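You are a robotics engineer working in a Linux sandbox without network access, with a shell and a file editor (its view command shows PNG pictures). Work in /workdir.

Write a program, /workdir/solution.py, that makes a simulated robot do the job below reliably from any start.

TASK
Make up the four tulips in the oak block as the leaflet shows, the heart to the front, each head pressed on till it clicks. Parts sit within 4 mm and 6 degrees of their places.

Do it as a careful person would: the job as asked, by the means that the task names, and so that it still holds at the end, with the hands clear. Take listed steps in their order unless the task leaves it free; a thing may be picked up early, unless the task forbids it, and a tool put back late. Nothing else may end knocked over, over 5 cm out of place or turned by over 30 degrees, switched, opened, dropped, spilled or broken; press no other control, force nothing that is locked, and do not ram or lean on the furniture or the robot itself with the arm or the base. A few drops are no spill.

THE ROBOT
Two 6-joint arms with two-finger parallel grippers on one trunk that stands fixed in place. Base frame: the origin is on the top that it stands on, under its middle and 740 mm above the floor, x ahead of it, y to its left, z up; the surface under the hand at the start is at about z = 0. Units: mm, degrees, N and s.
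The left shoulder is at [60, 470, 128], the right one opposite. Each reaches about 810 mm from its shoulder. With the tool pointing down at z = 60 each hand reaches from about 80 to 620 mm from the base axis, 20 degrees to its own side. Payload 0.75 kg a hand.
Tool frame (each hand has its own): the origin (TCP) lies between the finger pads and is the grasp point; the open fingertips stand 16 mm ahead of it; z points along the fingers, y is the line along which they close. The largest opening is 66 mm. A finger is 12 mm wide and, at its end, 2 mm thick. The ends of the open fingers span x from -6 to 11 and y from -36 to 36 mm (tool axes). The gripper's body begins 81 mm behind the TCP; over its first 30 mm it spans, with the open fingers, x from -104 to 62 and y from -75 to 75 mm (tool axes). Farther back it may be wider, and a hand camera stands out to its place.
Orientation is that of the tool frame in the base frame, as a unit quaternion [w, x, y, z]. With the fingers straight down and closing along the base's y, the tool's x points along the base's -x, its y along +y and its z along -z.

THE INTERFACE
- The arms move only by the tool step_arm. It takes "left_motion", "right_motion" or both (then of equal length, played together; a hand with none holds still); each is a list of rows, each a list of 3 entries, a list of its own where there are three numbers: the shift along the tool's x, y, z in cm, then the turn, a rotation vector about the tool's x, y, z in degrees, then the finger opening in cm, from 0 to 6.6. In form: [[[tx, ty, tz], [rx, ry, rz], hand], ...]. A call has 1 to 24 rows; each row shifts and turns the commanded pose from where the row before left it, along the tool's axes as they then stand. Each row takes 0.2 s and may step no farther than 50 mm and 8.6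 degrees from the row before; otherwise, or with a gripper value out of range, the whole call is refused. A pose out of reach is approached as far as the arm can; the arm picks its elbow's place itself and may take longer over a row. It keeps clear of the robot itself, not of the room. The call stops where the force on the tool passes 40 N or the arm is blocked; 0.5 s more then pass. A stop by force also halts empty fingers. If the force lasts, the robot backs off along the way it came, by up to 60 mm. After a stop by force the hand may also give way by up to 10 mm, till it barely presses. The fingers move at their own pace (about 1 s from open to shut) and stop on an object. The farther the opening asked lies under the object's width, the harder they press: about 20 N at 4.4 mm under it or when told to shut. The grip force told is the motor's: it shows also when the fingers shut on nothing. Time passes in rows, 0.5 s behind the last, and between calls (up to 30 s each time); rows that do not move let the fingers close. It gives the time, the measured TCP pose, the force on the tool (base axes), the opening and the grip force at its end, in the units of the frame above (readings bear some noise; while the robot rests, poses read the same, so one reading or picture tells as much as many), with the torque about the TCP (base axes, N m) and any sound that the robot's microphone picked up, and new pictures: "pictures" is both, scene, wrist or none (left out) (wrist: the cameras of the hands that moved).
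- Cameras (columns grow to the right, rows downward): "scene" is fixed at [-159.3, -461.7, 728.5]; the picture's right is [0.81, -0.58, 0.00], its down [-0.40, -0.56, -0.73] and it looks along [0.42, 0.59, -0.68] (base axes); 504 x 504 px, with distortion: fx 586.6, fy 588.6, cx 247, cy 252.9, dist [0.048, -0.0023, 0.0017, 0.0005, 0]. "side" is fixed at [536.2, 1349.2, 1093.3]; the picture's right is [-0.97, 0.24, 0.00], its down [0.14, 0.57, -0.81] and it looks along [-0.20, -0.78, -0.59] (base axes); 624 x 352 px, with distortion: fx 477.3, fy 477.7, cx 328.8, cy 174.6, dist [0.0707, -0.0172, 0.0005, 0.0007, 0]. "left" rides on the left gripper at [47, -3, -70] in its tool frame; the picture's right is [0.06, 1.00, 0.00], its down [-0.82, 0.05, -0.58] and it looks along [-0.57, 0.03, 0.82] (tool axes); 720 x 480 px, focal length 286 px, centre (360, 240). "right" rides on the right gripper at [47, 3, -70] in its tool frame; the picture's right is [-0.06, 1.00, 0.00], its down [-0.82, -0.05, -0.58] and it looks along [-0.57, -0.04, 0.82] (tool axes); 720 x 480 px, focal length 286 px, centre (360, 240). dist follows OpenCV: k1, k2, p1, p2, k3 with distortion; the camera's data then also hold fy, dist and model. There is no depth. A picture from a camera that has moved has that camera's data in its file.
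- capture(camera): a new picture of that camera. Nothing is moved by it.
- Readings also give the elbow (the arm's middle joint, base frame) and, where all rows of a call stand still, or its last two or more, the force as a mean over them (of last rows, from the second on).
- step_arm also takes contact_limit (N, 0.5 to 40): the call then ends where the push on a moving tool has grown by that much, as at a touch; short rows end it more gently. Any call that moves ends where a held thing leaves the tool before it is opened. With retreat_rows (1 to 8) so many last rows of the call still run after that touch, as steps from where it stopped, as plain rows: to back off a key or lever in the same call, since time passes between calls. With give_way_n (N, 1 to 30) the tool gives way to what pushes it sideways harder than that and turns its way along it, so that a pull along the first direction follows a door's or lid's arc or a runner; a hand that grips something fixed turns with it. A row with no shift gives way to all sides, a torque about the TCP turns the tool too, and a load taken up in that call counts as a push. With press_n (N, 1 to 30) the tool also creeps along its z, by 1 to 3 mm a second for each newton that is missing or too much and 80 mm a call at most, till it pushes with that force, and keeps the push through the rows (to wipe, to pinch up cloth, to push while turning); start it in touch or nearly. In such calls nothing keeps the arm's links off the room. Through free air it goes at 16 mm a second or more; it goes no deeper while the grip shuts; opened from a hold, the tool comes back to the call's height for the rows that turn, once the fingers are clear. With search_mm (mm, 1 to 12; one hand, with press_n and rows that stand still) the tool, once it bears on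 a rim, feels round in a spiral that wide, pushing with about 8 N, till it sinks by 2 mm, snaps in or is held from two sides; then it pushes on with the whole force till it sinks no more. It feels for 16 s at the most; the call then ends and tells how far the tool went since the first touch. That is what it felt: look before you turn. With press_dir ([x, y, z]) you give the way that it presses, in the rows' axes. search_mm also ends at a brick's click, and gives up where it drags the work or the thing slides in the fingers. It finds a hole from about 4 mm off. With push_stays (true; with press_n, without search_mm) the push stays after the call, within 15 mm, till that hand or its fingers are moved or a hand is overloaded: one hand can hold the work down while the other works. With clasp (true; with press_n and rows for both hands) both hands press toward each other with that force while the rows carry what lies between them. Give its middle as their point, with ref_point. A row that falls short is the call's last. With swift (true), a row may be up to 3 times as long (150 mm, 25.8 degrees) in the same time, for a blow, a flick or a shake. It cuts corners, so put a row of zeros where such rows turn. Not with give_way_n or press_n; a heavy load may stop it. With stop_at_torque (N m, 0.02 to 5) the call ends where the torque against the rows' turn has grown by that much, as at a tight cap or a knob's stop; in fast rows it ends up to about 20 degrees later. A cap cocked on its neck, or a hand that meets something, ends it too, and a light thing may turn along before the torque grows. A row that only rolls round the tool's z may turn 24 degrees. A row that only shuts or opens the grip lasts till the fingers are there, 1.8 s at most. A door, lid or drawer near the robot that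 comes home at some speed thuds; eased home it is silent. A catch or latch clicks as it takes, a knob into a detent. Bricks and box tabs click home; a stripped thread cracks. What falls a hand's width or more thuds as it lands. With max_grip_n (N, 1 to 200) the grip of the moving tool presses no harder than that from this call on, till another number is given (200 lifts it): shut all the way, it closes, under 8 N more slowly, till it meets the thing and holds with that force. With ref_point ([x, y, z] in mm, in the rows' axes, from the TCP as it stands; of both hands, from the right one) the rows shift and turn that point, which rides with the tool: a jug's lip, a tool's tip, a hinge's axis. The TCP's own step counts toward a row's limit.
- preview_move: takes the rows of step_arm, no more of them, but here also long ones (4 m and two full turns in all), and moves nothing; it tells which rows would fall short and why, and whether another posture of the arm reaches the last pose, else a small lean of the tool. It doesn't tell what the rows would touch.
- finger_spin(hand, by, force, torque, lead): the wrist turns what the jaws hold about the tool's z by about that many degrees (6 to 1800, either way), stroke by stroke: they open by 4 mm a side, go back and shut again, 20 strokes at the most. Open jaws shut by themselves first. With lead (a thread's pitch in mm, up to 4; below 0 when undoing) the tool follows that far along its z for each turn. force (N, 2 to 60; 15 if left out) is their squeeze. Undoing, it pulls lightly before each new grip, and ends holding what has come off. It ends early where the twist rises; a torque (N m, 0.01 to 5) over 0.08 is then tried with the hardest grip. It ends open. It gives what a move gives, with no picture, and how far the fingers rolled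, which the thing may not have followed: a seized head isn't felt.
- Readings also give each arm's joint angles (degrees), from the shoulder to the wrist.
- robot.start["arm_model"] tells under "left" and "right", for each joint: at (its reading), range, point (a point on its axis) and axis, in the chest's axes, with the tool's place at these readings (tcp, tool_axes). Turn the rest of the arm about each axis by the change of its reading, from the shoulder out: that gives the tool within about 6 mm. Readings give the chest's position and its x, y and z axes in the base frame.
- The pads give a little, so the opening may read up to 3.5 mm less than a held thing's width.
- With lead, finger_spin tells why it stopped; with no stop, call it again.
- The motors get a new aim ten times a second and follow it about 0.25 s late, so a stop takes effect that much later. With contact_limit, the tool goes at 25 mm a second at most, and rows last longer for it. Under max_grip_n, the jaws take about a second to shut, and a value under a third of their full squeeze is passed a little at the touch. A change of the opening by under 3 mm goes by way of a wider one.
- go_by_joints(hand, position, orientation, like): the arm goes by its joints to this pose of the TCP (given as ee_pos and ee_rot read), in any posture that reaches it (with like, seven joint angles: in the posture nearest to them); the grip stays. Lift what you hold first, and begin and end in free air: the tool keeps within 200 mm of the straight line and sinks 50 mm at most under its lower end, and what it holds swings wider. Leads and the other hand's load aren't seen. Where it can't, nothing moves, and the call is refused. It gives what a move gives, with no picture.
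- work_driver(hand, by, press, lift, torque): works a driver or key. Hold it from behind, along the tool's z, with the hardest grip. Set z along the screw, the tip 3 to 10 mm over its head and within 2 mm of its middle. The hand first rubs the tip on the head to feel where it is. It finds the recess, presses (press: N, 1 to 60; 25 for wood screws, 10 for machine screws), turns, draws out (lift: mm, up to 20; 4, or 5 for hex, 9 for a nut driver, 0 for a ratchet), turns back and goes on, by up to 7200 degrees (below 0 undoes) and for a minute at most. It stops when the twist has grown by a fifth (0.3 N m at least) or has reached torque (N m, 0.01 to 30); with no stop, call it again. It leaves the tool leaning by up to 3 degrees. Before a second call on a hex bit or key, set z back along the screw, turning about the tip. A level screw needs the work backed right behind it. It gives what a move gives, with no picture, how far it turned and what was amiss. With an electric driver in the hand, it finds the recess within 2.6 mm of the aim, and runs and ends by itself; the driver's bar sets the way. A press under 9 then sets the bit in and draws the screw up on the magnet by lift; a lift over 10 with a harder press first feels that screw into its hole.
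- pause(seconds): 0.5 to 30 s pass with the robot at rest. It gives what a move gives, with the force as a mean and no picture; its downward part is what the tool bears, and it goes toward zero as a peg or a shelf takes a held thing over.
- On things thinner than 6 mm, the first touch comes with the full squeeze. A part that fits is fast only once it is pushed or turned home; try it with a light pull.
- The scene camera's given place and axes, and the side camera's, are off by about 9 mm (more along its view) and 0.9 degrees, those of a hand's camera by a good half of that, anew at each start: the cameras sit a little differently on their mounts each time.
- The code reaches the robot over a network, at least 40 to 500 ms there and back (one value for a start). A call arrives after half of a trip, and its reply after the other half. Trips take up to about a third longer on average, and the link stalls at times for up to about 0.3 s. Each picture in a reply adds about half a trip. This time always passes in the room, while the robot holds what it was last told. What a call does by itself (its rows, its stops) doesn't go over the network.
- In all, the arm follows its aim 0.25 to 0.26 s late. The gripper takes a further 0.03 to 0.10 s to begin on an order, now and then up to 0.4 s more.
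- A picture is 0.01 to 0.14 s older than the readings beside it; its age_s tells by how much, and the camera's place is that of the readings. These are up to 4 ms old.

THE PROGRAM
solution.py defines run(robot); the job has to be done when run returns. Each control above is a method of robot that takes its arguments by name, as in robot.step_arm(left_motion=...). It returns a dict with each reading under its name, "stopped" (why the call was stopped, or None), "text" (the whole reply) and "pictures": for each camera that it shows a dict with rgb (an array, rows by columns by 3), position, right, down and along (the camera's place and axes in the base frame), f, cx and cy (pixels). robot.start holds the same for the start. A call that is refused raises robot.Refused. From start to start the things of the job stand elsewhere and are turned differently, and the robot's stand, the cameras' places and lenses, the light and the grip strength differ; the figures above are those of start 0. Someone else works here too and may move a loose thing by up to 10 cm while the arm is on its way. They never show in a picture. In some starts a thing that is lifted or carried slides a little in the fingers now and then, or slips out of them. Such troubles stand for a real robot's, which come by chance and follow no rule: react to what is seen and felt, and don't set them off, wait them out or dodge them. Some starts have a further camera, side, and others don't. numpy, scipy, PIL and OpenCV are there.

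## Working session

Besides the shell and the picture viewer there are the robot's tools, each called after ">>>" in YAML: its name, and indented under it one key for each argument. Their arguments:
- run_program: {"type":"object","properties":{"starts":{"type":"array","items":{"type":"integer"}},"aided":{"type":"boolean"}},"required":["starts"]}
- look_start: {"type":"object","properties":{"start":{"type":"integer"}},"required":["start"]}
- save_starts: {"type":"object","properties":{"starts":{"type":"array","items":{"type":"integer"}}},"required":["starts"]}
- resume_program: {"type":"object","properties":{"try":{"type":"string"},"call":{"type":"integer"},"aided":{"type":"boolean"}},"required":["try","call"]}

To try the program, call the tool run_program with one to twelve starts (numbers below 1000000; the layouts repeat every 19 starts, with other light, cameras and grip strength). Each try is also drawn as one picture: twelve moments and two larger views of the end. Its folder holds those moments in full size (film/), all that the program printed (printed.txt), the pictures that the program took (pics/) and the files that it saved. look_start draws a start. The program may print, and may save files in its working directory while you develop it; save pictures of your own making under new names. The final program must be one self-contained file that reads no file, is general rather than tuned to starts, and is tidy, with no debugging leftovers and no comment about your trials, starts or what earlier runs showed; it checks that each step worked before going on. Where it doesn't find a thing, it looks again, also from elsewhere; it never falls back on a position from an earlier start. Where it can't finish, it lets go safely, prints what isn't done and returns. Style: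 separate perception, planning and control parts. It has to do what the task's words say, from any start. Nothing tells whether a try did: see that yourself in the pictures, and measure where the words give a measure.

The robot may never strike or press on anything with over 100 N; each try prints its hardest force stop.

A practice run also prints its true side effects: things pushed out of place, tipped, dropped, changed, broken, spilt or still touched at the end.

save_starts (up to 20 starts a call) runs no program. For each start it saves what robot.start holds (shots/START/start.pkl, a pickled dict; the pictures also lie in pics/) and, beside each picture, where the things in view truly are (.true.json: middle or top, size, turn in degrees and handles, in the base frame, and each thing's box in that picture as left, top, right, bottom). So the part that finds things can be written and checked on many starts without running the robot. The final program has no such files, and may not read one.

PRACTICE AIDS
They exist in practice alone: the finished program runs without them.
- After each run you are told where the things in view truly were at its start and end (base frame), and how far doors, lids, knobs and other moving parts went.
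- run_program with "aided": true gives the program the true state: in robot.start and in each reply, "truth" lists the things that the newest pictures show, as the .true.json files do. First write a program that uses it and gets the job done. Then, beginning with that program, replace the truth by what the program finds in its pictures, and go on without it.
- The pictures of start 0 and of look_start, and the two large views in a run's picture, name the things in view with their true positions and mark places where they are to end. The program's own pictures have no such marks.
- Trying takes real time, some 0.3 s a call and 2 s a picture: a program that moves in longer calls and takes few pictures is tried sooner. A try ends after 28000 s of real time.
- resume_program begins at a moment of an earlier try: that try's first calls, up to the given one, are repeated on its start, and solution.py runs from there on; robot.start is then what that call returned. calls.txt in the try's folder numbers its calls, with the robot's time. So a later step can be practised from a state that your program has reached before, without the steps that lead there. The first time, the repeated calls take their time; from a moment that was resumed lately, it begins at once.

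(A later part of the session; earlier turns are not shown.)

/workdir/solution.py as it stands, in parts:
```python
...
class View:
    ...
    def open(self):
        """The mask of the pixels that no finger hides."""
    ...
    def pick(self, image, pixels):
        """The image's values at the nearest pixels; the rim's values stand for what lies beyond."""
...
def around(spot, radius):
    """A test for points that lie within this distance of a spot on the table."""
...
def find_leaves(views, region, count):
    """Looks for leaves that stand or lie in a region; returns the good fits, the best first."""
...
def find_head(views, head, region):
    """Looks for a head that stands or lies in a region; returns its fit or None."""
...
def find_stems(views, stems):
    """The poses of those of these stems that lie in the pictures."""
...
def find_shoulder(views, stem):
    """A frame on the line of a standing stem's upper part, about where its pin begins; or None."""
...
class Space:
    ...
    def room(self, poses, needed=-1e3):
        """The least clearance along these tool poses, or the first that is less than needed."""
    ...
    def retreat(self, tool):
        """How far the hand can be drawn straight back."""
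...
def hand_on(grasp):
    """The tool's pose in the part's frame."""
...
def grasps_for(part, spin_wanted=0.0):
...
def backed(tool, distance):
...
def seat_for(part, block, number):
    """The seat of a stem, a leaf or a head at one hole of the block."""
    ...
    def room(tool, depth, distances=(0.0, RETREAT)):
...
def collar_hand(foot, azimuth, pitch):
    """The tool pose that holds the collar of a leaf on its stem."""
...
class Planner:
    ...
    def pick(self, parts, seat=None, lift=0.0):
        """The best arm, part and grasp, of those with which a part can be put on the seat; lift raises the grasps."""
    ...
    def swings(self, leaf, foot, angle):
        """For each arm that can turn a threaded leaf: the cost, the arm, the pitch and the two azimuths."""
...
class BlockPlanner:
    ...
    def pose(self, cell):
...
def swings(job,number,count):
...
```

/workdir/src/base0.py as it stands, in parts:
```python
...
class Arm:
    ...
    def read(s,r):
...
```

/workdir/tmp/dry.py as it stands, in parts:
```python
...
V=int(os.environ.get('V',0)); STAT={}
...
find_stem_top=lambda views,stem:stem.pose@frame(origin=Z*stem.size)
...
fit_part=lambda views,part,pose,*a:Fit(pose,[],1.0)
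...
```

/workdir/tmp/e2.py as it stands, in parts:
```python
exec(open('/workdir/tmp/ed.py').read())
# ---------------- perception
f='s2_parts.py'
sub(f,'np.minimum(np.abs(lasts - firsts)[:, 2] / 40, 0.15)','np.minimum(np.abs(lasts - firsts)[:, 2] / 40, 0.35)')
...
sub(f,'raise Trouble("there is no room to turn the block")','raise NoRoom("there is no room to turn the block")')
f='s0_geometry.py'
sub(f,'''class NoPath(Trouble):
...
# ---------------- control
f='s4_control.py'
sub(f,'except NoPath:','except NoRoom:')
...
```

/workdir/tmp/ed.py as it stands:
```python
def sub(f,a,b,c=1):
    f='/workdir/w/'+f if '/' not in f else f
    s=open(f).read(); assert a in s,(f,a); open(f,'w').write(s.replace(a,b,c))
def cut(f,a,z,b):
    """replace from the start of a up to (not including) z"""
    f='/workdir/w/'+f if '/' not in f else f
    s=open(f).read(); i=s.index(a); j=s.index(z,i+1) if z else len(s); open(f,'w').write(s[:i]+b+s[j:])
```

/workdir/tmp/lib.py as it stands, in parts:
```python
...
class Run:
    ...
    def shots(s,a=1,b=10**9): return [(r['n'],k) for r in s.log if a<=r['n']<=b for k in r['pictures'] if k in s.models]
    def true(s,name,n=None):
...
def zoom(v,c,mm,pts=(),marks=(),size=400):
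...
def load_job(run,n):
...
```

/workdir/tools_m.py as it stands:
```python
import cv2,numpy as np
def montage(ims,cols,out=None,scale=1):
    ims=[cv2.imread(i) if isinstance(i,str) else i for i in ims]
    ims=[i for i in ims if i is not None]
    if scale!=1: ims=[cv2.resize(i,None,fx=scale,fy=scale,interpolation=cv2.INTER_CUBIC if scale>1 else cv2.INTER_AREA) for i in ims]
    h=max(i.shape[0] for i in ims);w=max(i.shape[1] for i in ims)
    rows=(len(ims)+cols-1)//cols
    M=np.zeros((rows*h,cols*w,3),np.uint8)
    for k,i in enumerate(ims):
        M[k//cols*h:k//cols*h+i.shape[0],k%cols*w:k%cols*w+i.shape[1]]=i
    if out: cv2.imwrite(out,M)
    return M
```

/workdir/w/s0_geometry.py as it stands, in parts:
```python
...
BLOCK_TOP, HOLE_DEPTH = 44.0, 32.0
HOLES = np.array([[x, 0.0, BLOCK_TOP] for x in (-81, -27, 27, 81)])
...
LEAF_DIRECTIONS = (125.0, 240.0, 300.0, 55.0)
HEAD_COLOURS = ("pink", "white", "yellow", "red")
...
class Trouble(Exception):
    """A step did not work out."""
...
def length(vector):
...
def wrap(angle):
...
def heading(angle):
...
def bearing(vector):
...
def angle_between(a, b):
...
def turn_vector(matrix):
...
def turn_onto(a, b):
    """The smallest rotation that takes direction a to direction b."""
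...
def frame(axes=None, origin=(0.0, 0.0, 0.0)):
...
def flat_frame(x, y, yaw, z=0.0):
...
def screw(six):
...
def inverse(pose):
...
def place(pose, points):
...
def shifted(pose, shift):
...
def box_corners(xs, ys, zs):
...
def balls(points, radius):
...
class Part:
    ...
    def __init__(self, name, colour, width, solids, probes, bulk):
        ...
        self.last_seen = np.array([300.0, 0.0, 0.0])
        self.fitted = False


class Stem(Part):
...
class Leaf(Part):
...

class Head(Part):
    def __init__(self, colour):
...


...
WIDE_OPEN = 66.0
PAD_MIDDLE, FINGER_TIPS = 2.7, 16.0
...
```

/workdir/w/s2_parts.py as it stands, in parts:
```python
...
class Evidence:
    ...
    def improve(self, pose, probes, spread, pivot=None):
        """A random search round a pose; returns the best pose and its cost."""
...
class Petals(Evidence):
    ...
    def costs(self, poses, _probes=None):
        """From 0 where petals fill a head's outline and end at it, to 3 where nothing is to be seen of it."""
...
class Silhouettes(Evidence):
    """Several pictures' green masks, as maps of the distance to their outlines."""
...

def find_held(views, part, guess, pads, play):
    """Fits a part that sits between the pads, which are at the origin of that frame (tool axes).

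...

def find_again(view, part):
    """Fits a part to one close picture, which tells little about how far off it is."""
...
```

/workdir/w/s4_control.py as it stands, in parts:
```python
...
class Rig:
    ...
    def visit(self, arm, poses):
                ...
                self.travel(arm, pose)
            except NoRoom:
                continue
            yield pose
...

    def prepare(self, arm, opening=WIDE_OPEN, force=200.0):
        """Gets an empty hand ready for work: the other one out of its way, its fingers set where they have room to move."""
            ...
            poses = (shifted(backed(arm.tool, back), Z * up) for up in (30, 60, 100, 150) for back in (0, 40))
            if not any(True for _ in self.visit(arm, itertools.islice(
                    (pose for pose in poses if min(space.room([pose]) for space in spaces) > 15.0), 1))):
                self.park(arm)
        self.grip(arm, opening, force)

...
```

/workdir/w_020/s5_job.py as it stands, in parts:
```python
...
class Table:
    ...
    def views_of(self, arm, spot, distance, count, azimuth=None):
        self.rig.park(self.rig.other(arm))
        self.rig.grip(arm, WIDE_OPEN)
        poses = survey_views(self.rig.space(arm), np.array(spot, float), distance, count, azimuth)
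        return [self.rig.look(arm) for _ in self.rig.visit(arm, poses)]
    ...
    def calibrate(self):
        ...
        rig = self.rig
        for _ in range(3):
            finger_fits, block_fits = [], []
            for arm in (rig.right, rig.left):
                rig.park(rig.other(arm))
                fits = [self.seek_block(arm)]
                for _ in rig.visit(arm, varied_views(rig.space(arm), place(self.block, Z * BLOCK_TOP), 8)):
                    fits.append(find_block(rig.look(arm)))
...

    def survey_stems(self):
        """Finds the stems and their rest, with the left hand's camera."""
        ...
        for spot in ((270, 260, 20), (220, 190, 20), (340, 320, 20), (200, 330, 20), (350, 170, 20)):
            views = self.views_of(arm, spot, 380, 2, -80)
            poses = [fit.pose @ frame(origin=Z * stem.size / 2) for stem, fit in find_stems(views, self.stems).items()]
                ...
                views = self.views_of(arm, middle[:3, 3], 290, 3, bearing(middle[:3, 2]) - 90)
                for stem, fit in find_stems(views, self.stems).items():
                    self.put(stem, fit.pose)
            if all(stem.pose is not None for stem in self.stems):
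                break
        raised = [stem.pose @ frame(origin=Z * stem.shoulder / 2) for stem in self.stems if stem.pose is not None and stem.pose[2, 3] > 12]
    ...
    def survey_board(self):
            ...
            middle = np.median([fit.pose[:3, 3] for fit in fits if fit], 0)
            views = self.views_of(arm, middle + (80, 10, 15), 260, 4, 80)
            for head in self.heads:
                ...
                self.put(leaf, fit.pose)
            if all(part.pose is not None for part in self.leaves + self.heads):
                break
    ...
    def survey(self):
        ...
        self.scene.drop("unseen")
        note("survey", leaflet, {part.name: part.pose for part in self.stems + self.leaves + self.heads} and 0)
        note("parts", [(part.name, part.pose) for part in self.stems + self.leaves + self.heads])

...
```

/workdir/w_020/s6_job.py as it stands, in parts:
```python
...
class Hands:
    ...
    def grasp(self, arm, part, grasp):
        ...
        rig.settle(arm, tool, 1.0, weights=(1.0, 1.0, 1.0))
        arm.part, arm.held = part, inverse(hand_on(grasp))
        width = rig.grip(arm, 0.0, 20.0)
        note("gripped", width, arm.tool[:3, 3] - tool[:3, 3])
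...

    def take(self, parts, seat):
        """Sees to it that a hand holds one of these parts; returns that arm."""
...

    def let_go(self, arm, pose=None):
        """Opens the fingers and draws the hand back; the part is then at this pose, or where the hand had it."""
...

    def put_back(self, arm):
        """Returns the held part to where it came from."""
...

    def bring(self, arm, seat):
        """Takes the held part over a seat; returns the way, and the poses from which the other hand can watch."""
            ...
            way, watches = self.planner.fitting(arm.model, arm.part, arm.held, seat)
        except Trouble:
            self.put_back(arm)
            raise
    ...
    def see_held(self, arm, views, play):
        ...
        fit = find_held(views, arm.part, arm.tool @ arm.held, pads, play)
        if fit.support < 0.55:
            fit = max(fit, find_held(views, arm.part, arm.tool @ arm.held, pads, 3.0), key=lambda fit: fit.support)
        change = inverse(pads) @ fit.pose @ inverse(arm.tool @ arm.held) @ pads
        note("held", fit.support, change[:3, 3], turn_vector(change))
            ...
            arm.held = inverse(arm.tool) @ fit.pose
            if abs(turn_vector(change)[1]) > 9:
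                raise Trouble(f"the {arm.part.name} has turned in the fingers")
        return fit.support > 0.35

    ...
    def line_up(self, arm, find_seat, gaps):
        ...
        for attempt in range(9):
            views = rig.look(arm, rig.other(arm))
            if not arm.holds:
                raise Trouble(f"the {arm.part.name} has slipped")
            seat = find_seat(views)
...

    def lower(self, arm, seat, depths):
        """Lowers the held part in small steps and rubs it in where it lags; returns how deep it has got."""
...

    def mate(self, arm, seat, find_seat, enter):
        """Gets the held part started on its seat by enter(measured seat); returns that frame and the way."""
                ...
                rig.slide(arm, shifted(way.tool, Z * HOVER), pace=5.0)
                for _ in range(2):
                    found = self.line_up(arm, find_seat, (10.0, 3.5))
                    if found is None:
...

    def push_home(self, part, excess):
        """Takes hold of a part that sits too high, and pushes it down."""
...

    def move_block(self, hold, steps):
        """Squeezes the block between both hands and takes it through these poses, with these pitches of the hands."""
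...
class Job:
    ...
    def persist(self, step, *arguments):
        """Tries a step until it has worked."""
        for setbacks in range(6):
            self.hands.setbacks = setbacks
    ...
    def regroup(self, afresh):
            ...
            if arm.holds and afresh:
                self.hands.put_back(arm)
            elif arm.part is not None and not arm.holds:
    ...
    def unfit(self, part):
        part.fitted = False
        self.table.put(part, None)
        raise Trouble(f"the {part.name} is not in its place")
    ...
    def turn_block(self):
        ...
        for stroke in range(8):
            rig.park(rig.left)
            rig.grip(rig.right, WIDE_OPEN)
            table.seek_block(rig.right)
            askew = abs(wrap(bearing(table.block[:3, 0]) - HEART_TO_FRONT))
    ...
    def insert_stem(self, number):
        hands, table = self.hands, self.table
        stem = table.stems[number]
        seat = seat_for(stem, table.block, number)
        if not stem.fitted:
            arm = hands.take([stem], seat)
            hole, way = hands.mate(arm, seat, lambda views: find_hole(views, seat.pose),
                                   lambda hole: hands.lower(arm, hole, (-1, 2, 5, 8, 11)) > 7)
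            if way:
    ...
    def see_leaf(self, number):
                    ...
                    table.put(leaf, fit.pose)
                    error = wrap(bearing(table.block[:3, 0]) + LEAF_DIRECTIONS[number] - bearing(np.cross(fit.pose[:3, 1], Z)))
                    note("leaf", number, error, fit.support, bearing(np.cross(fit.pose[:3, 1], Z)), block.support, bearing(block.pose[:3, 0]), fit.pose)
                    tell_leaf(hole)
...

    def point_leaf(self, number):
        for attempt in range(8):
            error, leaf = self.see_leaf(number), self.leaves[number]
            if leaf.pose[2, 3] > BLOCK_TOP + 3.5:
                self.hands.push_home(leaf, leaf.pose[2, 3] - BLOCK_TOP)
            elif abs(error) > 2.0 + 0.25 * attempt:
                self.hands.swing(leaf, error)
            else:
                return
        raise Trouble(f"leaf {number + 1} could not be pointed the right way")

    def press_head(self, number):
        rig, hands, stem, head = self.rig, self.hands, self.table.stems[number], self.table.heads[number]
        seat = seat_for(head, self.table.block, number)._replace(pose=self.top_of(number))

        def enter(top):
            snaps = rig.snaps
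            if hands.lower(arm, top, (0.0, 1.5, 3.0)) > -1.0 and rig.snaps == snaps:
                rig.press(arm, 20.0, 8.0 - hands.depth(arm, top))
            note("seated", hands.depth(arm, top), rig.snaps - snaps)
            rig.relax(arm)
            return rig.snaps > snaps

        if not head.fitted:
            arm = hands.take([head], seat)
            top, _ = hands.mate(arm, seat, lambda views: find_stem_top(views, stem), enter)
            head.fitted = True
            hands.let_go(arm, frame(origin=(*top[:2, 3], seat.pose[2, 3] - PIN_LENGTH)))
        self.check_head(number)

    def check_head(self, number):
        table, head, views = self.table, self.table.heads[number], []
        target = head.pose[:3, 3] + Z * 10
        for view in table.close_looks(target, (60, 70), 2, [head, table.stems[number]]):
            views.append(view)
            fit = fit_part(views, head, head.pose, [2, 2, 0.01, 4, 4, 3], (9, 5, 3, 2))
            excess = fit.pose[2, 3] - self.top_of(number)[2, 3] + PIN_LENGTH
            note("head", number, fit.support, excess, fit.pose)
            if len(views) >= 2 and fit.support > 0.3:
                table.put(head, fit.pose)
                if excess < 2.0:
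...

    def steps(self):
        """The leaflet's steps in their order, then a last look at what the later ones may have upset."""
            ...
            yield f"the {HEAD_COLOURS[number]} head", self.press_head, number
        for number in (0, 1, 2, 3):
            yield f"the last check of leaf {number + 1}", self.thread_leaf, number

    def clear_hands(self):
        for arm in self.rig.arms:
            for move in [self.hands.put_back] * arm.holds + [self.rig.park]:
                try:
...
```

```bash
cd /workdir; cat > tmp/e3.py <<'EOF'
exec(open('/workdir/tmp/ed.py').read())
f='s4_control.py'
cut(f,'''            if not any(True for _ in self.visit(''','        self.grip(arm, opening, force)','''            if next(self.visit(arm, (pose for pose in poses if min(space.room([pose]) for space in spaces) > 15.0)), None) is None:
                self.park(arm)
''')
sub(f,'def prepare(self, arm, opening=WIDE_OPEN, force=200.0):','def prepare(self, arm, opening=WIDE_OPEN):')
sub(f,'''                self.park(arm)
        self.grip(arm, opening, force)''','''                self.park(arm)
        self.grip(arm, opening)''')
f='s0_geometry.py'
sub(f,'''        self.fitted = False
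''','''        # A fitted part is secured once it has clicked (a head) or the fingers have squared it (a leaf).
        self.fitted = self.secured = False
''')
f='s5_job.py'
sub(f,'''        self.rig.park(self.rig.other(arm))
        self.rig.grip(arm, WIDE_OPEN)
''','''        self.rig.prepare(arm)
''')
sub(f,'''            rig.park(rig.other(arm))
            rig.grip(arm, WIDE_OPEN)
''','''            rig.prepare(arm)
''')
cut(f,'''            views = self.views_of(arm, spot, 380, 2, -80)''','''            if all(stem.pose is not None''','''            views = self.views_of(arm, spot, 380, 3, -80)
            fits = find_stems(views, self.stems)
            seen += views
            if fits:
                middle = np.median([place(fit.pose, Z * stem.size / 2) for stem, fit in fits.items()], 0)
                plainest = max(fits.values(), key=lambda fit: fit.support)
                self.note_stems(self.views_of(arm, middle, 290, 3, bearing(plainest.pose[:3, 2]) - 90))
''')
sub(f,'''    def survey_stems(self):''','''    def note_stems(self, views):
        for stem, fit in find_stems(views, self.stems).items():
            if not stem.fitted:
                self.put(stem, on_the_table(stem, fit.pose))

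    def survey_stems(self):''')
sub(f,'''            for stem, fit in find_stems(views, self.stems).items():
                if not stem.fitted:
                    self.put(stem, fit.pose)
        elif''','''            self.note_stems(views)
        elif''')
cut(f,'''            views = self.views_of(arm, middle + (80, 10, 15), 260, 4, 80)''','''            if all(part.pose is not None for part in self.leaves''','''            views = self.views_of(arm, middle + Z * 25, 260, 3, 80)
            for head in self.heads:
                fit = find_head(views + seen[-3:], head, around(middle, 130))
                self.put(head, fit and fit.pose)
            views = self.views_of(arm, middle + (110, 10, 15), 260, 4, 80)
            for leaf, fit in zip(self.leaves, find_leaves(views, around(middle + (130, 10, 0), 170), len(self.leaves))):
                self.put(leaf, fit.pose)
''')
sub(f,'''        note("survey", leaflet, {part.name: part.pose for part in self.stems + self.leaves + self.heads} and 0)
''','''        note("survey", leaflet)
''')
f='s6_job.py'
sub(f,'''        rig.park(rig.other(arm))
        rig.grip(arm, part.width + 14.0)
''','''        rig.prepare(arm, part.width + 14.0)
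''')
sub(f,'''        arm.part, arm.held = part, inverse(hand_on(grasp))
''','''        if grasp.depth == FINGER_TIPS:
            # The fingers go on until their tips touch what the part lies on.
            rig.slide(arm, backed(tool, -4.0), pace=2.0, learn=0.0)
        arm.part, arm.held, arm.source = part, inverse(hand_on(grasp)), None
''')
cut(f,'    def take(self, parts','    def let_go(','''    def lift(self, model, part, grasp):
        arm = self.rig.arm_of(model)
        self.grasp(arm, part, grasp)
        start, axis = arm.tool, (arm.tool @ arm.held)[:3, 2]
        self.rig.slide(arm, shifted(start, 22 * (axis if axis[2] > 0.9 else Z)), pace=4.0, learn=0.3)
        self.rig.slide(arm, shifted(arm.tool, Z * 23))
        return arm, start

    def take(self, parts, seat):
        """Sees to it that a hand holds one of these parts; returns that arm."""
        for arm in self.rig.arms:
            if arm.part in parts:
                return arm
        for part in parts:
            if part.pose is None:
                self.table.search(part)
        try:
            plan = self.planner.pick(parts, seat)
        except NoRoom:
            self.shift_one(parts)
            raise
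        arm, start = self.lift(*plan)
        arm.source = start if isinstance(arm.part, Stem) else None
        return arm

    def shift_one(self, parts):
        """Moves one of these parts to a clear place; if none can be grasped at all, they are to be looked at anew."""
        try:
            plan = self.planner.pick(parts, grasps=loose_grasps_for(parts[0]))
        except NoRoom:
            for part in parts:
                self.table.put(part, None)
            raise
        self.put_down(self.lift(*plan)[0])

''')
cut(f,'    def put_back(','    def bring(','''    def put_down(self, arm):
        """Returns the held part to its source, or lays it on the table if it has none."""
        part = arm.part
        tool = self.planner.laying(arm.model, part, arm.held) if arm.source is None else shifted(arm.source, Z * 2)
        note("put down", part.name, tool @ arm.held)
        self.rig.park(self.rig.other(arm))
        self.rig.travel(arm, shifted(tool, Z * 45))
        self.rig.slide(arm, tool, pace=4.0, learn=0.0)
        self.let_go(arm)
        self.table.put(part, None)

''')
sub(f,'''        except Trouble:
            self.put_back(arm)''','''        except NoRoom:
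            self.put_down(arm)''')
sub(f,'''            if abs(turn_vector(change)[1]) > 9:
''','''            if abs(turn_vector(change)[1]) > 9:
                arm.source = None
''')
cut(f,'    def lower(self','    def mate(','''    def lower(self, arm, seat, depths, rubbing=True):
        """Lowers the held part in small steps and rubs it in where it lags; returns how deep it has got."""
        start = self.over(arm, seat, 0.0)
        for depth in depths:
            self.rig.nudge(arm, shifted(start, -seat[:3, 2] * depth), arm.foot, (1.0, 1.0, 0.7), 0.0)
            note("lower", depth, place(inverse(seat) @ arm.tool, arm.foot), arm.force)
            if rubbing and self.depth(arm, seat) < depth - 2.5:
                self.rig.rub(arm, arm.foot, 1.5)
                note("rubbed", depth, place(inverse(seat) @ arm.tool, arm.foot), arm.force)
            if self.depth(arm, seat) < depth - 4.5:
                break
        return self.depth(arm, seat)

    def hover(self, arm, seat):
        """Raises the held part off its seat."""
        raised = self.over(arm, seat, 10.0)
        self.rig.slide(arm, raised, pace=4.0, learn=0.0)
        self.rig.settle(arm, raised, 2.0, arm.foot, (1.0, 1.0, 1.0), tries=3)

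    def click_on(self, arm, top, find_top):
        """Sets the held head on a stem's pin and presses it home; returns whether it is on the pin."""
        rig, head, snaps = self.rig, arm.part, self.rig.snaps
        self.lower(arm, top, (0.0, 1.5, 3.0), rubbing=False)
        if rig.snaps == snaps:
            views = rig.look(arm, rig.other(arm))
            seen = find_top(views)
            note("in touch", seen is not None and (inverse(seen) @ arm.tool @ arm.held)[:3, 3])
            if seen is not None and self.see_held(arm, views, 0.4) and length(place(inverse(seen) @ arm.tool, arm.foot)[:2]) > 1.2:
                return False
            rig.press(arm, 20.0, 11.0 - self.depth(arm, top))
        if rig.snaps == snaps:
            # A head that has caught on the pin takes the stem up with it.
            self.hover(arm, top)
            if find_top(rig.look(arm, rig.other(arm))) is not None:
                return False
            note("caught")
            self.lower(arm, top, (-4.0, 0.0, 3.0), rubbing=False)
            rig.press(arm, 25.0, 11.0 - self.depth(arm, top))
        note("seated", self.depth(arm, top), rig.snaps - snaps)
        rig.relax(arm)
        head.secured = rig.snaps > snaps
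        return True

''')
sub(f,'''                for _ in range(2):
                    found = self.line_up''','''                for _ in range(3):
                    found = self.line_up''')
sub(f,'''                    rig.look(arm, rig.other(arm))
                    rig.slide(arm, self.over(arm, found, 10.0), pace=4.0, learn=0.0)
''','''                    self.hover(arm, found)
''')
cut(f,'    def push_home(','    def move_block(','''    def regrasp(self, part, lift=0.0):
        """Takes hold of a fitted part, so much higher up than usual; returns the arm."""
        grasps = [grasp._replace(height=grasp.height + lift) for grasp in grasps_for(part) if grasp.depth < FINGER_TIPS]
        model, _, grasp = self.planner.pick([part], grasps=grasps)
        self.grasp(self.rig.arm_of(model), part, grasp)
        return self.rig.arm_of(model)

    def push_home(self, part, excess):
        """Takes hold of a stem or a leaf that sits too high, and pushes it down."""
        home = shifted(part.pose, -Z * excess)
        arm = self.regrasp(part, BLOCK_TOP + 12 - part.pose[2, 3] if isinstance(part, Stem) else 0.0)
        try:
            self.rig.slide(arm, shifted(arm.tool, -Z * min(excess, 20.0)), pace=4.0, learn=0.0)
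            self.rig.press(arm, 2.5, 8.0)
            self.rig.relax(arm)
        finally:
            self.let_go(arm, home)

    def leave_upright(self, arm, stem, bias):
        """Tilts the stem by its held head until that is over the hole, but for a bias, and lets go."""
        try:
            if arm.holds:
                lean = place(arm.tool, arm.foot) - stem.pose[:3, 3]
                about = frame(origin=stem.pose[:3, 3])
                note("upright", lean)
                self.rig.settle(arm, about @ frame(turn_onto(lean, Z * lean[2] + bias)) @ inverse(about) @ arm.tool, 0.7, arm.foot)
        finally:
            self.let_go(arm, shifted(stem.pose, Z * stem.shoulder))

    def swing(self, leaf, angle):
        """Turns a leaf on its stem by swinging the hand that holds its collar; returns whether the last grip squared it."""
        rig, foot, direction = self.rig, leaf.pose[:3, 3] * (1, 1, 0) + Z * BLOCK_TOP, leaf_direction(leaf.pose)
        _, model, pitch, strokes = min(self.planner.swings(leaf, foot, direction, angle),
                                       key=lambda swing: swing[0] + length(rig.arm_of(swing[1]).tool[:3, 3] - foot) / 1500)
        arm, at = rig.arm_of(model), strokes[0][0]
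        note("swing", angle, arm.side, pitch, strokes)

        def arc(first, last):
            return [collar_hand(foot, azimuth, pitch) for azimuth in np.linspace(first, last, int(abs(last - first) / 4) + 2)[1:]]

        start = collar_hand(foot, at, pitch)
        rig.prepare(arm, leaf.width + 11.0)
        rig.travel(arm, backed(start, rig.space(arm, ignore=[leaf.name]).retreat(start)))
        rig.slide(arm, backed(start, 20), backed(start, 8))
        try:
            for first, last in strokes:
                if first != at:
                    rig.slide(arm, *arc(at, first), learn=0.3)
                rig.settle(arm, collar_hand(foot, first, pitch), 1.0, weights=(1.0, 1.0, 1.0))
                width = rig.grip(arm, 0.0, 10.0)
                note("collar", width)
                rig.slide(arm, *arc(first, last), learn=0.0)
                note("swung", arm.tool[:3, 3] - collar_hand(foot, last, pitch)[:3, 3], bearing(arm.tool[:3, 2]) - last, arm.width, arm.force)
                rig.grip(arm, leaf.width + 11.0)
                at = last
        finally:
            rig.grip(arm, leaf.width + 11.0)
            rig.draw_back(arm, leaf)
        self.table.put(leaf, flat_frame(*foot[:2], direction + angle, BLOCK_TOP))
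        return width > 0.6 * leaf.width and off_flats(at - direction - angle) < 1.0

''')
sub(f,'for setbacks in range(6):','for setbacks in range(8):')
sub(f,'self.hands.put_back(arm)','self.hands.put_down(arm)')
sub(f,'self.hands.put_back]','self.hands.put_down]')
sub(f,'        part.fitted = False\n','        part.fitted = part.secured = False\n')
sub(f,'''            rig.park(rig.left)
            rig.grip(rig.right, WIDE_OPEN)
''','''            rig.prepare(rig.right)
''')
sub(f,'''        stem = table.stems[number]
        seat = seat_for(stem, table.block, number)
''','''        stem = table.stems[number]
        if hands.setbacks and not any(other.fitted for other in table.stems) and not any(arm.holds for arm in self.rig.arms):
            # The block may have been moved since it was turned.
            self.turn_block()
        seat = seat_for(stem, table.block, number)
''')
sub(f,'''wrap(bearing(table.block[:3, 0]) + LEAF_DIRECTIONS[number] - bearing(np.cross(fit.pose[:3, 1], Z)))''','''wrap(bearing(table.block[:3, 0]) + LEAF_DIRECTIONS[number] - leaf_direction(fit.pose))''')
sub(f,'''fit.support, bearing(np.cross(fit.pose[:3, 1], Z)), block''','''fit.support, leaf_direction(fit.pose), block''')
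sub('s0_geometry.py','''class Head(Part):''','''def leaf_direction(pose):
    return bearing(np.cross(pose[:3, 1], Z))


class Head(Part):''')
cut(f,'    def point_leaf(','    def steps(','''    def point_leaf(self, number):
        leaf, trim, squared = self.leaves[number], 0.0, False
        for attempt in range(8):
            error = self.see_leaf(number)
            if leaf.pose[2, 3] > BLOCK_TOP + 3.5:
                self.hands.push_home(leaf, leaf.pose[2, 3] - BLOCK_TOP)
            elif abs(error) < 3.0 + 0.25 * attempt and (leaf.secured or attempt > 1):
                leaf.secured = True
                return
            else:
                # Where the pictures and the fingers' squaring disagree a little, the leaf is set between the two.
                trim = trim + error / 2 if squared and abs(error) < 6.0 else 0.0
                leaf.secured = squared = self.hands.swing(leaf, error + trim)
        raise Trouble(f"leaf {number + 1} could not be pointed the right way")

    def press_head(self, number):
        hands, stem, head = self.hands, self.table.stems[number], self.table.heads[number]
        seat = seat_for(head, self.table.block, number)._replace(pose=self.top_of(number))
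        # The leaf's weight tends to tip the stem its way.
        bias = -heading(bearing(self.table.block[:3, 0]) + LEAF_DIRECTIONS[number])

        def find_top(views):
            top = find_stem_top(views, stem)
            return None if top is None else shifted(top, -Z * max(0.0, top[2, 3] - seat.pose[2, 3] - 2.0))

        if not head.fitted:
            arm = hands.take([head], seat)
            hands.mate(arm, seat, find_top, lambda top: hands.click_on(arm, top, find_top))
            head.fitted = True
            hands.leave_upright(arm, stem, bias)
        for attempt in range(4):
            aside, excess = self.see_head(number)
            if aside < 3.0 + 0.7 * attempt and (head.secured or attempt and excess < 2.0):
                head.secured = True
                return
            arm, snaps = hands.regrasp(head), self.rig.snaps
            try:
                if not head.secured:
                    self.rig.press(arm, 25.0, 10.0)
                    self.rig.relax(arm)
                    head.secured = self.rig.snaps > snaps
            finally:
                hands.leave_upright(arm, stem, bias)
        raise Trouble(f"the {head.name} could not be set right")

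    def see_head(self, number):
        """Measures a head on its stem; returns how far it leans aside and how much too high it sits."""
        table, head, stem, views = self.table, self.table.heads[number], self.table.stems[number], []
        for view in table.close_looks(self.top_of(number)[:3, 3], (60, 70), 2, [head, stem]):
            views.append(view)
            shoulder = find_shoulder(views, stem) if len(views) >= 2 else None
            fit = None if shoulder is None else fit_part(views, head, shoulder, [1, 1, 0.01, 1.5, 1.5, 3], (9, 5, 3, 2))
            if fit and (fit.support > 0.3 or head.secured):
                excess = 0.0 if head.secured else fit.pose[2, 3] - shoulder[2, 3]
                table.put(head, shifted(shoulder, Z * excess))
                note("head", number, fit.support, fit.pose[2, 3] - shoulder[2, 3], (shoulder[:3, 3] - stem.pose[:3, 3])[:2], shoulder[:2, 2] * stem.shoulder)
                tell(head.colour + " tulip head", STEM_NAMES[number])
                return length((shoulder[:3, 3] - stem.pose[:3, 3] + shoulder[:3, 2] * stem.shoulder)[:2]) / 2, excess
        if not head.secured:
            self.unfit(head)
        return 0.0, 0.0

    def check_tulip(self, number):
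        self.thread_leaf(number)
        self.press_head(number)

''')
sub(f,'''            yield f"the last check of leaf {number + 1}", self.thread_leaf, number''','''            yield f"the last check of tulip {number + 1}", self.check_tulip, number''')
sub(f,'for number in (0, 1, 2, 3):','for number in range(len(HOLES)):')
sub('dev.py','> 6000','> 20000')
EOF
python3 tmp/e3.py && ./build.sh && cat tmp/dry.py tmp/all.sh; python3 -m pyflakes solution.py 2>&1 | head
```

```text
# kinematic dry run of the whole job with the true layouts
exec(open('/workdir/tmp/lib.py').read())
LAY=pickle.load(open('/workdir/tmp/lay3.pkl','rb'))
LAY[14].append(dict(name='leaflet',centre=[580,110,133],yaw=-90))
LAY[16]+= [dict(name='leaflet',centre=[580,110,133],yaw=-90),dict(name='peg board',centre=[263,-238,13],yaw=-99),dict(name='stem rest',centre=[287,229,12],yaw=-53)]
class Fake: pass
V=int(os.environ.get('V',0)); STAT={}
def note(*a):
    if V>1 or (V and a[0] in('grasp','way','watch','swing','stroke','block')) or a[0]=='SETBACK': print('   ',*[x if not isinstance(x,np.ndarray) or x.shape!=(4,4) else x[:3,3] for x in a])
def tell(*a): pass
tell_leaf=checkpoint=tell
def true_job(st):
    f=Fake(); f.start=pickle.load(open(f'/workdir/shots/{st}/start.pkl','rb')); job=Job(f); T=job.table; T.scene.drop('unseen')
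    by=lambda n:[t for t in LAY[st] if t['name']==n]
    b=by('oak block')[0]; T.put_block(flat_frame(*b['centre'][:2],b['yaw']))
    for s,nm in zip(T.stems,('short','longest','long','shortest')):
        for t in by(nm+' stem'): T.put(s,frame(turn_onto(Z,heading(t['yaw']+90)),t['centre'])@frame(origin=-Z*s.size/2))
    for t in by('stem rest'):
        rest=flat_frame(*t['centre'][:2],t['yaw']+90); T.scene.put_box('rest',rest,(45,75,6))
        for side in(1,-1): T.scene.put_box(f"rail {side}", rest @ frame(origin=X * REST_RAILS * side), (4.0, 75, REST_TOP), rim=True)
    for t in by('peg board'):
        board=flat_frame(*t['centre'][:2],t['yaw']+90); T.scene.put_box('board',board,(*BOARD_HALF,BOARD_TOP),rim=True)
        T.scene.balls["pegs"] = balls(place(board, np.vstack([PEGS + Z * z for z in (2, 6, 10, PEG_TOP - BOARD_TOP - 2)])), 2.8)
        T.scene.put_box("beyond the board", frame(origin=(300, board[1, 3] - 460, 0)), (500, 300, 45))
    for h in T.heads:
        for t in by(h.colour+' tulip head'): T.put(h,frame(origin=(*t['centre'][:2],10)))
    for k,(l,t) in enumerate(zip(T.leaves,by('tulip leaf'))):
        if t['tilt']<20: T.put(l,flat_frame(*t['centre'][:2],t['yaw']+90,10)@frame(origin=-X*11.5))
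        else: T.put(l,flat_frame(*t['centre'][:2],t['yaw']+90,t['centre'][2]+1)@frame(turn(Y*t['tilt'])@turn(Z*(30 if k%2 else -30)))@frame(origin=(-11.5,0,-41)))
    for t in by('leaflet')[:1]:
        lf=flat_frame(*t['centre'][:2],t['yaw']+90)@frame(origin=-X*96.5)
        T.scene.put_box("leaflet", lf @ frame(turn(Y * LEAFLET_LEAN)) @ frame(origin=(70, 0, LEAFLET_HEIGHT / 2)), (73, LEAFLET_HALF + 5, LEAFLET_HEIGHT / 2 + 5), rim=True)
        T.scene.put_box("leaflet's foot", lf @ frame(origin=X * (LEAFLET_DEPTH + 60) / 2), (LEAFLET_DEPTH / 2 - 25, LEAFLET_HALF + 5, 100))
    return job
def stat(k,v): STAT.setdefault(k,[]).append(v)
def _follow(s,arm,path,learn=0): arm.read=np.array(path[-1]); arm.aim=arm.read.copy(); stat('rows',len(path)+8)
def _carry(s,poses,forces):
    for arm in s.arms: arm.read=[s.joints_for(arm,p) for p in poses[arm]][-1]
def _grip(s,arm,opening,force=200.):
    arm.opening=opening; arm.width=opening if opening or arm.part is None else arm.part.width; return arm.width
Rig.follow=_follow; Rig.carry=_carry; Rig.grip=_grip; Rig.look=lambda s,*a:None; Rig.send=lambda s,*a,**k:None
Rig.nudge=lambda s,arm,pose,*a,**k:s.follow(arm,[s.joints_for(arm,pose)])
def _press(s,arm,most): s.snaps+=1; return True
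Rig.press=_press
find_again=lambda v,part:Fit(part.pose,[],1.0)
Table.seek_block=lambda s,arm:None; Table.survey=lambda s:None
Hands.see_held=lambda *a,**k:True
find_hole=lambda views,guess:guess
find_stem_top=lambda views,stem:stem.pose@frame(origin=Z*stem.size)
_cl=Table.close_looks
def _close(s,target,pitches,count,ignore):
    L=list(_cl(s,target,pitches,count,ignore)); stat('views '+type(ignore[0]).__name__,len(L)); return L
Table.close_looks=_close
stem_excess=lambda v,s:0.0
refit_block=lambda views,guess:Fit(guess,[],1.0)
fit_part=lambda views,part,pose,*a:Fit(pose,[],1.0)
_rng=np.random.default_rng(1); _seen=set()
def _thr(views,hole,highest):
    leaf=min((l for l in JOB.table.leaves if l.fitted),key=lambda l:length(l.pose[:3,3]-hole[:3,3]))
    if leaf.name in _seen: return Fit(leaf.pose,[],1.0)
    _seen.add(leaf.name); return Fit(leaf.pose@flat_frame(0,0,_rng.uniform(-90,90)),[],1.0)
find_threaded_leaf=_thr
_bring=Hands.bring
def _b(s,arm,seat):
    way,w=_bring(s,arm,seat); w=list(itertools.islice(w,3)); stat('watch',len(w)); stat('depth',round(seat.most-way.depth)); stat('arm',arm.side[0]); return way,iter(w)
Hands.bring=_b
def dry(st,block=None,clear=False):
    global JOB; STAT.clear(); _seen.clear(); t0=time.process_time(); JOB=job=true_job(st); res='ok'
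    if block is not None: job.table.put_block(flat_frame(*block))
    for name,step,*a in list(job.steps())[2 if block is not None else 0:]:
        if V: print(' ',name)
        try: job.persist(step,*a)
        except Trouble as e: res=f'FAILED {name}: {e}'; break
    print(st,res,job.table.block[:2,3].round(),'cpu %.0f'%(time.process_time()-t0),'rows',sum(STAT.pop('rows',[])),' '.join(k.split()[-1]+':'+(',' if k=='depth' else '').join(map(str,v)) for k,v in STAT.items()),flush=True)
if __name__=='__main__':
    for a in sys.argv[1:]:
        a=[float(x) for x in a.split(',')]; dry(int(a[0]),a[1:] or None)
cd /workdir
for s in "$@"; do nice -n 19 python3 tmp/dry.py $s; done > tmp/all.txt 2>&1
python3.13: No module named pyflakes
```

```bash
cd /workdir/tmp; sed -i 's/def _press(s,arm,most):/def _press(s,arm,most,deepest=0):/; s/^stem_excess=lambda v,s:0.0/stem_excess=lambda v,s:0.0; holes_agree=lambda *a:True; find_shoulder=lambda v,stem:stem.pose@frame(origin=Z*stem.shoulder); STEM_NAMES=[0]*4/; s/Rig.look=lambda s,\*a:None/Rig.look=lambda s,*a:[]/' dry.py
(for s in 0 7 10 15; do python3 dry.py $s; done > all.txt 2>&1 &)
cat > h1.py <<'EOF'
from lib import *
# in-hand fits from wrong guesses
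for d in ('020_start5','020_start23','020_start28','020_start31'):
    R=Run(d); notes=R.notes; done=0
    for i,n in enumerate(notes):
        if n[1]!='way': continue
        g=[m for m in notes[:i] if m[1]=='grasp'][-1][2][0]; side,name,gr=g[1],g[2],Grasp(*g[3])
        h=next((m for m in notes[i:] if m[1]=='held'),None)
        if h is None or (h[0],side) not in R.files or h[0]-n[0]>12: continue
        part=Stem(float(name[:3])) if 'stem' in name else Leaf(0) if 'leaf' in name else Head(name.split()[0])
        other='left' if side=='right' else 'right'; V=[R.view(h[0],side),R.view(h[0],other)]
        tool=V[0].tool; pads=tool@frame(origin=(PAD_MIDDLE,0,7)); guess=tool@inverse(hand_on(gr)); out=[]; t0=time.time()
        for ang,sl in ((0,0),(13,0),(-25,4),(62,0),(-100,-5)) if part.colour=='green' else ((0,0),(0,4),(0,-6)):
            g2=pads@screw(np.array([0,ang,0,sl,0,0.]))@inverse(pads)@guess
            f=find_held(V,part,g2,pads,1.0)
            if f.support<0.55: f=max(f,find_held(V,part,g2,pads,3.0),key=lambda f:f.support)
            if ang==0 and sl==0: ref=f.pose; ch=inverse(pads)@f.pose@inverse(guess)@pads; out.append('%.2f %s'%(f.support,turn_vector(ch).round(0)))
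            else: out.append('%.2f/%.1f/%.1f'%(f.support,length(f.pose[:3,3]-ref[:3,3]),angle_between(f.pose[:3,2],ref[:3,2])))
        print(d[4:],h[0],name,*out,'%.1fs'%(time.time()-t0),flush=True)
EOF
python3 h1.py; cat all.txt
```

```text
start5 113 136 mm stem 0.64 [2. 1. 1.] 0.62/0.1/0.0 0.60/9.9/0.2 0.59/8.6/0.2 0.78/0.2/0.1 0.6s
start5 150 leaf 2 0.71 [ 4. -2.  2.] 0.69/0.0/0.1 0.71/0.1/0.2 0.70/0.1/0.2 0.70/0.1/0.2 0.7s
start5 437 211 mm stem 0.68 [-0. -0. -0.] 0.70/0.0/0.0 0.71/0.0/0.0 0.73/11.5/0.0 0.70/2.3/0.0 0.5s
start5 482 161 mm stem 0.95 [-2. -1. -1.] 0.95/0.1/0.0 0.95/0.0/0.0 0.96/0.0/0.0 0.96/0.0/0.0 0.4s
start5 538 pink head 0.82 [ 0. -3. -0.] 0.82/0.2/0.3 0.53/7.6/3.9 0.1s
start23 157 136 mm stem 0.71 [0. 1. 1.] 0.71/0.0/0.0 0.71/0.0/0.0 0.72/0.0/0.0 0.72/0.0/0.0 0.4s
start23 192 leaf 4 0.63 [11. -3.  7.] 0.61/0.1/0.2 0.61/0.1/1.2 0.52/4.2/41.5 0.59/5.6/69.0 0.7s
start23 484 211 mm stem 0.67 [-0.  1.  1.] 0.67/0.0/0.0 0.70/1.4/0.1 0.68/1.5/0.1 0.67/0.0/0.0 0.5s
start23 524 161 mm stem 0.69 [1. 1. 1.] 0.68/0.1/0.0 0.68/0.0/0.0 0.64/12.1/0.0 0.67/0.1/0.1 0.4s
start23 566 pink head 0.70 [ 0. -2.  0.] 0.66/0.1/0.2 0.64/1.1/1.4 0.1s
start28 141 136 mm stem 0.72 [ 4. -0.  3.] 0.72/0.1/0.0 0.72/0.0/0.0 0.71/0.0/0.0 0.72/0.0/0.0 0.4s
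start28 180 leaf 1 0.77 [ 1.  1. -0.] 0.77/0.0/0.0 0.78/0.0/0.0 0.78/0.0/0.0 0.77/0.0/0.0 0.5s
start28 460 211 mm stem 0.62 [-3. -0. -2.] 0.63/0.1/0.0 0.61/0.0/0.0 0.62/0.0/0.0 0.60/0.1/0.0 0.5s
start28 518 161 mm stem 0.78 [-3. -0. -2.] 0.77/0.0/0.0 0.77/0.0/0.0 0.74/4.6/0.1 0.77/0.1/0.0 0.5s
start28 551 pink head 0.72 [-0.  2.  1.] 0.72/0.1/0.3 0.40/8.3/5.5 0.1s
start28 614 pink head 0.57 [-1.  8.  1.] 0.59/0.1/1.2 0.36/8.1/2.5 0.1s
start28 684 white head 0.59 [-0.  5. -0.] 0.58/0.2/0.4 0.36/6.9/1.6 0.1s
start28 712 white head 0.63 [-0.  4.  0.] 0.61/0.0/0.2 0.47/7.7/9.1 0.1s
start28 751 red head 0.82 [ 0.  3. -0.] 0.82/0.0/0.6 0.26/11.5/11.8 0.1s
start31 148 136 mm stem 0.82 [6. 1. 4.] 0.82/0.2/0.0 0.78/0.1/0.1 0.79/0.1/0.1 0.78/2.7/0.0 0.5s
start31 182 leaf 4 0.60 [ 1. -0. -1.] 0.66/0.1/0.1 0.63/0.5/0.6 0.64/0.9/1.0 0.65/1.0/1.1 0.5s
```

```bash
cd /workdir; cat > tmp/e4.py <<'EOF'
exec(open('/workdir/tmp/ed.py').read())
f='s2_parts.py'
cut(f,'def find_held(','def find_again(','''def slipped(pose, pads, turns, slides):
    """The poses that a part may have after it has turned and slid between the pads."""
    return pads @ screws(np.insert(box_corners(turns, slides, slides), [0, 1, 2], 0.0, axis=1)) @ inverse(pads) @ pose


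def find_held(views, part, guess, pads, play):
    """Fits a part that sits between the pads, which are at the origin of that frame (tool axes).

    play tells how far it is likely to be from the guess: 1 after a grasp, less where it was seen a moment ago.
    """
    if isinstance(part, Head):
        near, *far = (fit_part(views, part, pose, np.array([0.7, 1.5, 0.7, 2.5, 1.0, 2.5]) * play, (12, 6, 3, 2), pads)
                      for pose in [guess, *slipped(guess, pads, [0], range(-12, 13, 4))])
        return max([near] + [fit for fit in far if fit.support > near.support + 0.1], key=lambda fit: fit.support)
    silhouettes, probes, spread = Silhouettes(views), part.probes, np.array([1.5, 6.0, 1.5, 3.0, 1.0, 3.0])
    if isinstance(part, Leaf):
        spread[2], spins = 8.0, (-12, 0, 12)
    else:
        # These probes lie just outside the stem, beyond its foot.
        probes, spins = np.vstack([probes, balls([-Z * 5, -Z * 7, -Z * 9], (-1, -2, -3))]), [0]
    poses = np.vstack([slipped(guess @ flat_frame(0, 0, spin), pads, range(-180, 180, 4), range(-12, 13, 3)) for spin in spins])
    near, cost = silhouettes.improve(guess, probes, spread * play, pads)
    far, far_cost = min((silhouettes.improve(poses[k], probes, spread, pads)
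                         for k in spread_out(poses[:, :3, 2], silhouettes.costs(poses, probes), 0.3, 3, 9.0)), key=lambda pair: pair[1])
    return fit_part(views, part, far if far_cost < cost - 0.15 else near, np.maximum(spread * play, 1.0), (12, 6, 3, 2), pads)


''')
sub('s6_job.py','''        if fit.support < 0.55:
            fit = max(fit, find_held(views, arm.part, arm.tool @ arm.held, pads, 3.0), key=lambda fit: fit.support)
''','')
EOF
python3 tmp/e4.py; cd tmp; sed -i '/if f.support<0.55/d; s/((0,0),(0,4),(0,-6))/((0,0),(0,4),(0,-6),(0,9),(15,0))/; s/((0,0),(13,0),(-25,4)/((0,0),(0,8),(0,-8),(13,0),(-25,4)/' h1.py; python3 h1.py; cat all.txt
```

```text
start5 113 136 mm stem 0.56 [-1.  1. -1.] 0.72/2.6/0.2 0.73/0.1/0.1 0.66/2.4/0.5 0.69/2.8/2.9 0.60/2.6/0.7 0.67/1.1/0.4 1.4s
start5 150 leaf 2 0.71 [ 4. -2.  2.] 0.72/0.0/0.0 0.70/0.0/0.1 0.69/0.0/0.1 0.71/0.1/0.2 0.70/0.1/0.2 0.70/0.1/0.2 2.4s
start5 437 211 mm stem 0.71 [-2. -0. -2.] 0.72/0.8/0.1 0.72/1.9/0.0 0.70/0.4/0.0 0.73/4.0/0.0 0.72/1.9/0.0 0.71/2.1/0.1 1.7s
start5 482 161 mm stem 0.95 [-0. -1. -0.] 0.95/0.1/0.0 0.96/0.1/0.0 0.95/0.1/0.0 0.96/0.1/0.0 0.95/0.0/0.0 0.95/0.0/0.0 1.6s
start5 538 pink head 0.82 [ 0. -3. -0.] 0.82/0.2/0.3 0.84/0.3/0.4 0.82/0.3/0.5 0.66/1.3/8.8 10.5s
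start23 157 136 mm stem 0.68 [-0.  1.  0.] 0.69/0.2/0.0 0.68/0.7/0.0 0.67/2.6/0.0 0.69/0.4/0.0 0.69/0.2/0.0 0.70/0.4/0.0 1.2s
start23 192 leaf 4 0.76 [16.  0.  8.] 0.74/0.1/0.1 0.77/0.0/0.0 0.76/0.0/0.0 0.76/0.0/0.0 0.74/0.1/0.1 0.75/0.0/0.0 2.1s
start23 484 211 mm stem 0.68 [-1.  1.  1.] 0.67/0.0/0.0 0.68/0.0/0.0 0.67/0.0/0.0 0.68/0.0/0.0 0.67/0.0/0.0 0.67/0.0/0.0 1.5s
start23 524 161 mm stem 0.65 [-1.  1.  0.] 0.66/0.2/0.0 0.65/3.7/0.1 0.66/0.3/0.0 0.67/0.4/0.1 0.66/0.2/0.0 0.66/0.4/0.0 1.2s
start23 566 pink head 0.70 [ 0. -2.  0.] 0.66/0.1/0.2 0.71/0.1/0.1 0.68/0.1/0.2 0.49/1.7/10.9 8.6s
start28 141 136 mm stem 0.68 [-3. -0. -2.] 0.67/0.1/0.0 0.71/0.3/0.0 0.65/0.1/0.1 0.66/0.1/0.1 0.72/0.3/0.1 0.70/0.1/0.0 1.0s
start28 180 leaf 1 0.77 [ 1.  1. -0.] 0.76/0.0/0.0 0.78/0.0/0.0 0.77/0.0/0.0 0.78/0.0/0.0 0.78/0.0/0.0 0.77/0.0/0.0 1.6s
start28 460 211 mm stem 0.62 [ 3. -0.  2.] 0.59/0.2/0.1 0.61/0.3/0.1 0.59/0.2/0.1 0.63/0.3/0.1 0.62/0.2/0.1 0.61/0.2/0.1 1.1s
start28 518 161 mm stem 0.77 [-2. -0. -2.] 0.77/0.1/0.0 0.77/0.0/0.0 0.77/0.0/0.0 0.77/0.0/0.0 0.77/0.1/0.0 0.77/0.0/0.0 1.3s
start28 551 pink head 0.72 [-0.  2.  1.] 0.72/0.1/0.3 0.73/0.1/0.3 0.73/0.1/0.4 0.74/1.6/3.9 7.0s
start28 614 pink head 0.69 [-1. 11.  2.] 0.69/0.0/0.0 0.68/0.1/0.1 0.69/0.2/0.2 0.69/0.9/3.2 7.0s
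start28 684 white head 0.59 [-0.  5. -0.] 0.58/0.2/0.4 0.59/0.0/0.1 0.59/0.1/0.1 0.56/1.1/4.4 5.2s
start28 712 white head 0.63 [-0.  4.  0.] 0.61/0.0/0.2 0.64/0.0/0.2 0.63/0.1/0.1 0.60/0.8/7.1 6.4s
start28 751 red head 0.82 [ 0.  3. -0.] 0.82/0.0/0.6 0.84/0.3/0.4 0.84/0.1/0.2 0.76/1.3/8.2 7.2s
start31 148 136 mm stem 0.85 [7. 1. 4.] 0.75/1.8/0.2 0.77/0.2/0.2 0.77/0.1/0.2 0.76/1.6/0.2 0.78/0.4/0.1 0.78/0.9/0.2 0.9s
start31 182 leaf 4 0.60 [ 1. -0. -1.] 0.60/0.0/0.1 0.64/0.1/0.2 0.66/0.1/0.1 0.63/0.5/0.6 0.64/0.9/1.0 0.65/0.6/0.7 1.6s
```

```bash
cd /workdir; cat > tmp/e5.py <<'EOF'
exec(open('/workdir/tmp/ed.py').read())
f='s2_parts.py'
cut(f,'''        near, *far = (fit_part(''','    silhouettes, probes, spread','''        fits = (fit_part(views, part, pose, np.array([0.7, 1.5, 0.7, 2.5, 1.0, 2.5]) * play, (12, 6, 3, 2), pads)
                for pose in [guess, *slipped(guess, pads, [0], range(-12, 13, 4))])
        near = next(fits)
        far = near if near.support > 0.58 else max(fits, key=lambda fit: fit.support)
        return far if far.support > near.support + 0.1 else near
''')
EOF
python3 tmp/e5.py; cd tmp; cat all.txt; ps aux | grep dry.py | head -3
cat > h2.py <<'EOF'
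from lib import *
import glob
for d in ('020_start5','020_start28','020_start31'):
    R=Run(d); cks=sorted(int(f.split('_')[-1][:-4]) for f in glob.glob(R.d+'/ck_*')); job=load_job(d,cks[-1])
    for n in R.notes:
        if n[1]!='head': continue
        k=n[2]; sh=R.shots(1,n[0])[-2:]
        if sh[0][0]==sh[1][0] or sh[1][0]-sh[0][0]>5: continue
        V=[R.view(*x) for x in sh]; stem=job.table.stems[k]; head=Head(HEAD_COLOURS[k]); S=find_shoulder(V,stem)
        if S is None: print(d,k,None); continue
        fit=fit_part(V, head, S, [1, 1, 0.01, 1.5, 1.5, 3], (9, 5, 3, 2))
        b=R.true('oak block',n[0]); hole=place(flat_frame(*b['centre'][:2],b['yaw']),HOLES[k]); t=R.true(HEAD_COLOURS[k]+' tulip head',n[0])
        print(d,n[0],k,'%.2f %.1f'%(fit.support,fit.pose[2,3]-S[2,3]),'pos',(S[:3,3]-stem.pose[:3,3])[:2],'dir',S[:2,2]*stem.shoulder,'true',((t['centre']-hole)[:2]*stem.shoulder/(stem.shoulder+28)).round(1),t['tilt'])
EOF
python3 h2.py
```

```text
agent     4046  0.0  0.0   4320  2680 ?        S    13:38   0:00 grep dry.py
020_start5 566 0 0.85 0.6 pos [-3.36 -1.92] dir [-16.73  -5.44] true [-0.7  0.9] 1
020_start28 669 0 0.83 0.4 pos [-5.97  1.75] dir [-5.08  2.31] true [-4.7  0.9] 2
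020_start28 735 1 0.74 0.5 pos [-1.36  1.73] dir [ 1.63 -0.87] true [-0.5  0. ] 2
020_start28 778 3 0.82 2.0 pos [-2.62  0.18] dir [-5.23 -0.4 ] true [-3.6 -1.7] 5
020_start28 806 3 0.84 0.8 pos [-1.4  -0.01] dir [-4.31 -1.3 ] true [-0.3 -0.8] 0
```

```bash
cd /workdir/tmp; cat >> h2.py <<'EOF'
        P=frame(turn_onto(Z,S[:3,3]-stem.pose[:3,3]),stem.pose[:3,3]); F=fit_sides(V,P,52.,stem.shoulder-3,[1,1,.01,2,2,.01])
        print('    az',[round(bearing(S[:3,3]-v.eye)) for v in V],[v.model.side for v in V],'%.2f'%F.support,[len(m.points) for m in F.marks],'dir',F.pose[:2,2]*stem.shoulder,'top',(place(F.pose,Z*stem.shoulder)-stem.pose[:3,3])[:2])
        ims=globals().setdefault('IMS',[]); ims+=[zoom(v,place(P,Z*stem.shoulder*.65),110,marks=F.marks,size=330) for v in V]
cv2.imwrite('a.png',np.vstack([np.hstack(IMS[:5]),np.hstack(IMS[5:10])]))
EOF
python3 h2.py; cat all.txt
```

```text
020_start5 566 0 0.85 0.6 pos [-3.36 -1.92] dir [-16.73  -5.44] true [-0.7  0.9] 1
    az [21, 122] ['right', 'right'] 0.70 [84, 18] dir [-15.63  -4.8 ] top [-3.18 -1.81]
020_start28 669 0 0.83 0.4 pos [-5.97  1.75] dir [-5.08  2.31] true [-4.7  0.9] 2
    az [21, 120] ['right', 'right'] 0.75 [58, 34] dir [-5.48  1.7 ] top [-6.03  1.66]
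020_start28 735 1 0.74 0.5 pos [-1.36  1.73] dir [ 1.63 -0.87] true [-0.5  0. ] 2
    az [20, 121] ['right', 'right'] 0.54 [33, 28] dir [0.08 1.23] top [-1.54  1.93]
020_start28 778 3 0.82 2.0 pos [-2.62  0.18] dir [-5.23 -0.4 ] true [-3.6 -1.7] 5
    az [0, 141] ['right', 'right'] 0.69 [58, 20] dir [-6.68 -0.31] top [-2.8  0.2]
020_start28 806 3 0.84 0.8 pos [-1.4  -0.01] dir [-4.31 -1.3 ] true [-0.3 -0.8] 0
    az [0, 140] ['right', 'right'] 0.72 [56, 25] dir [-6.16 -1.45] top [-1.58 -0.03]
```

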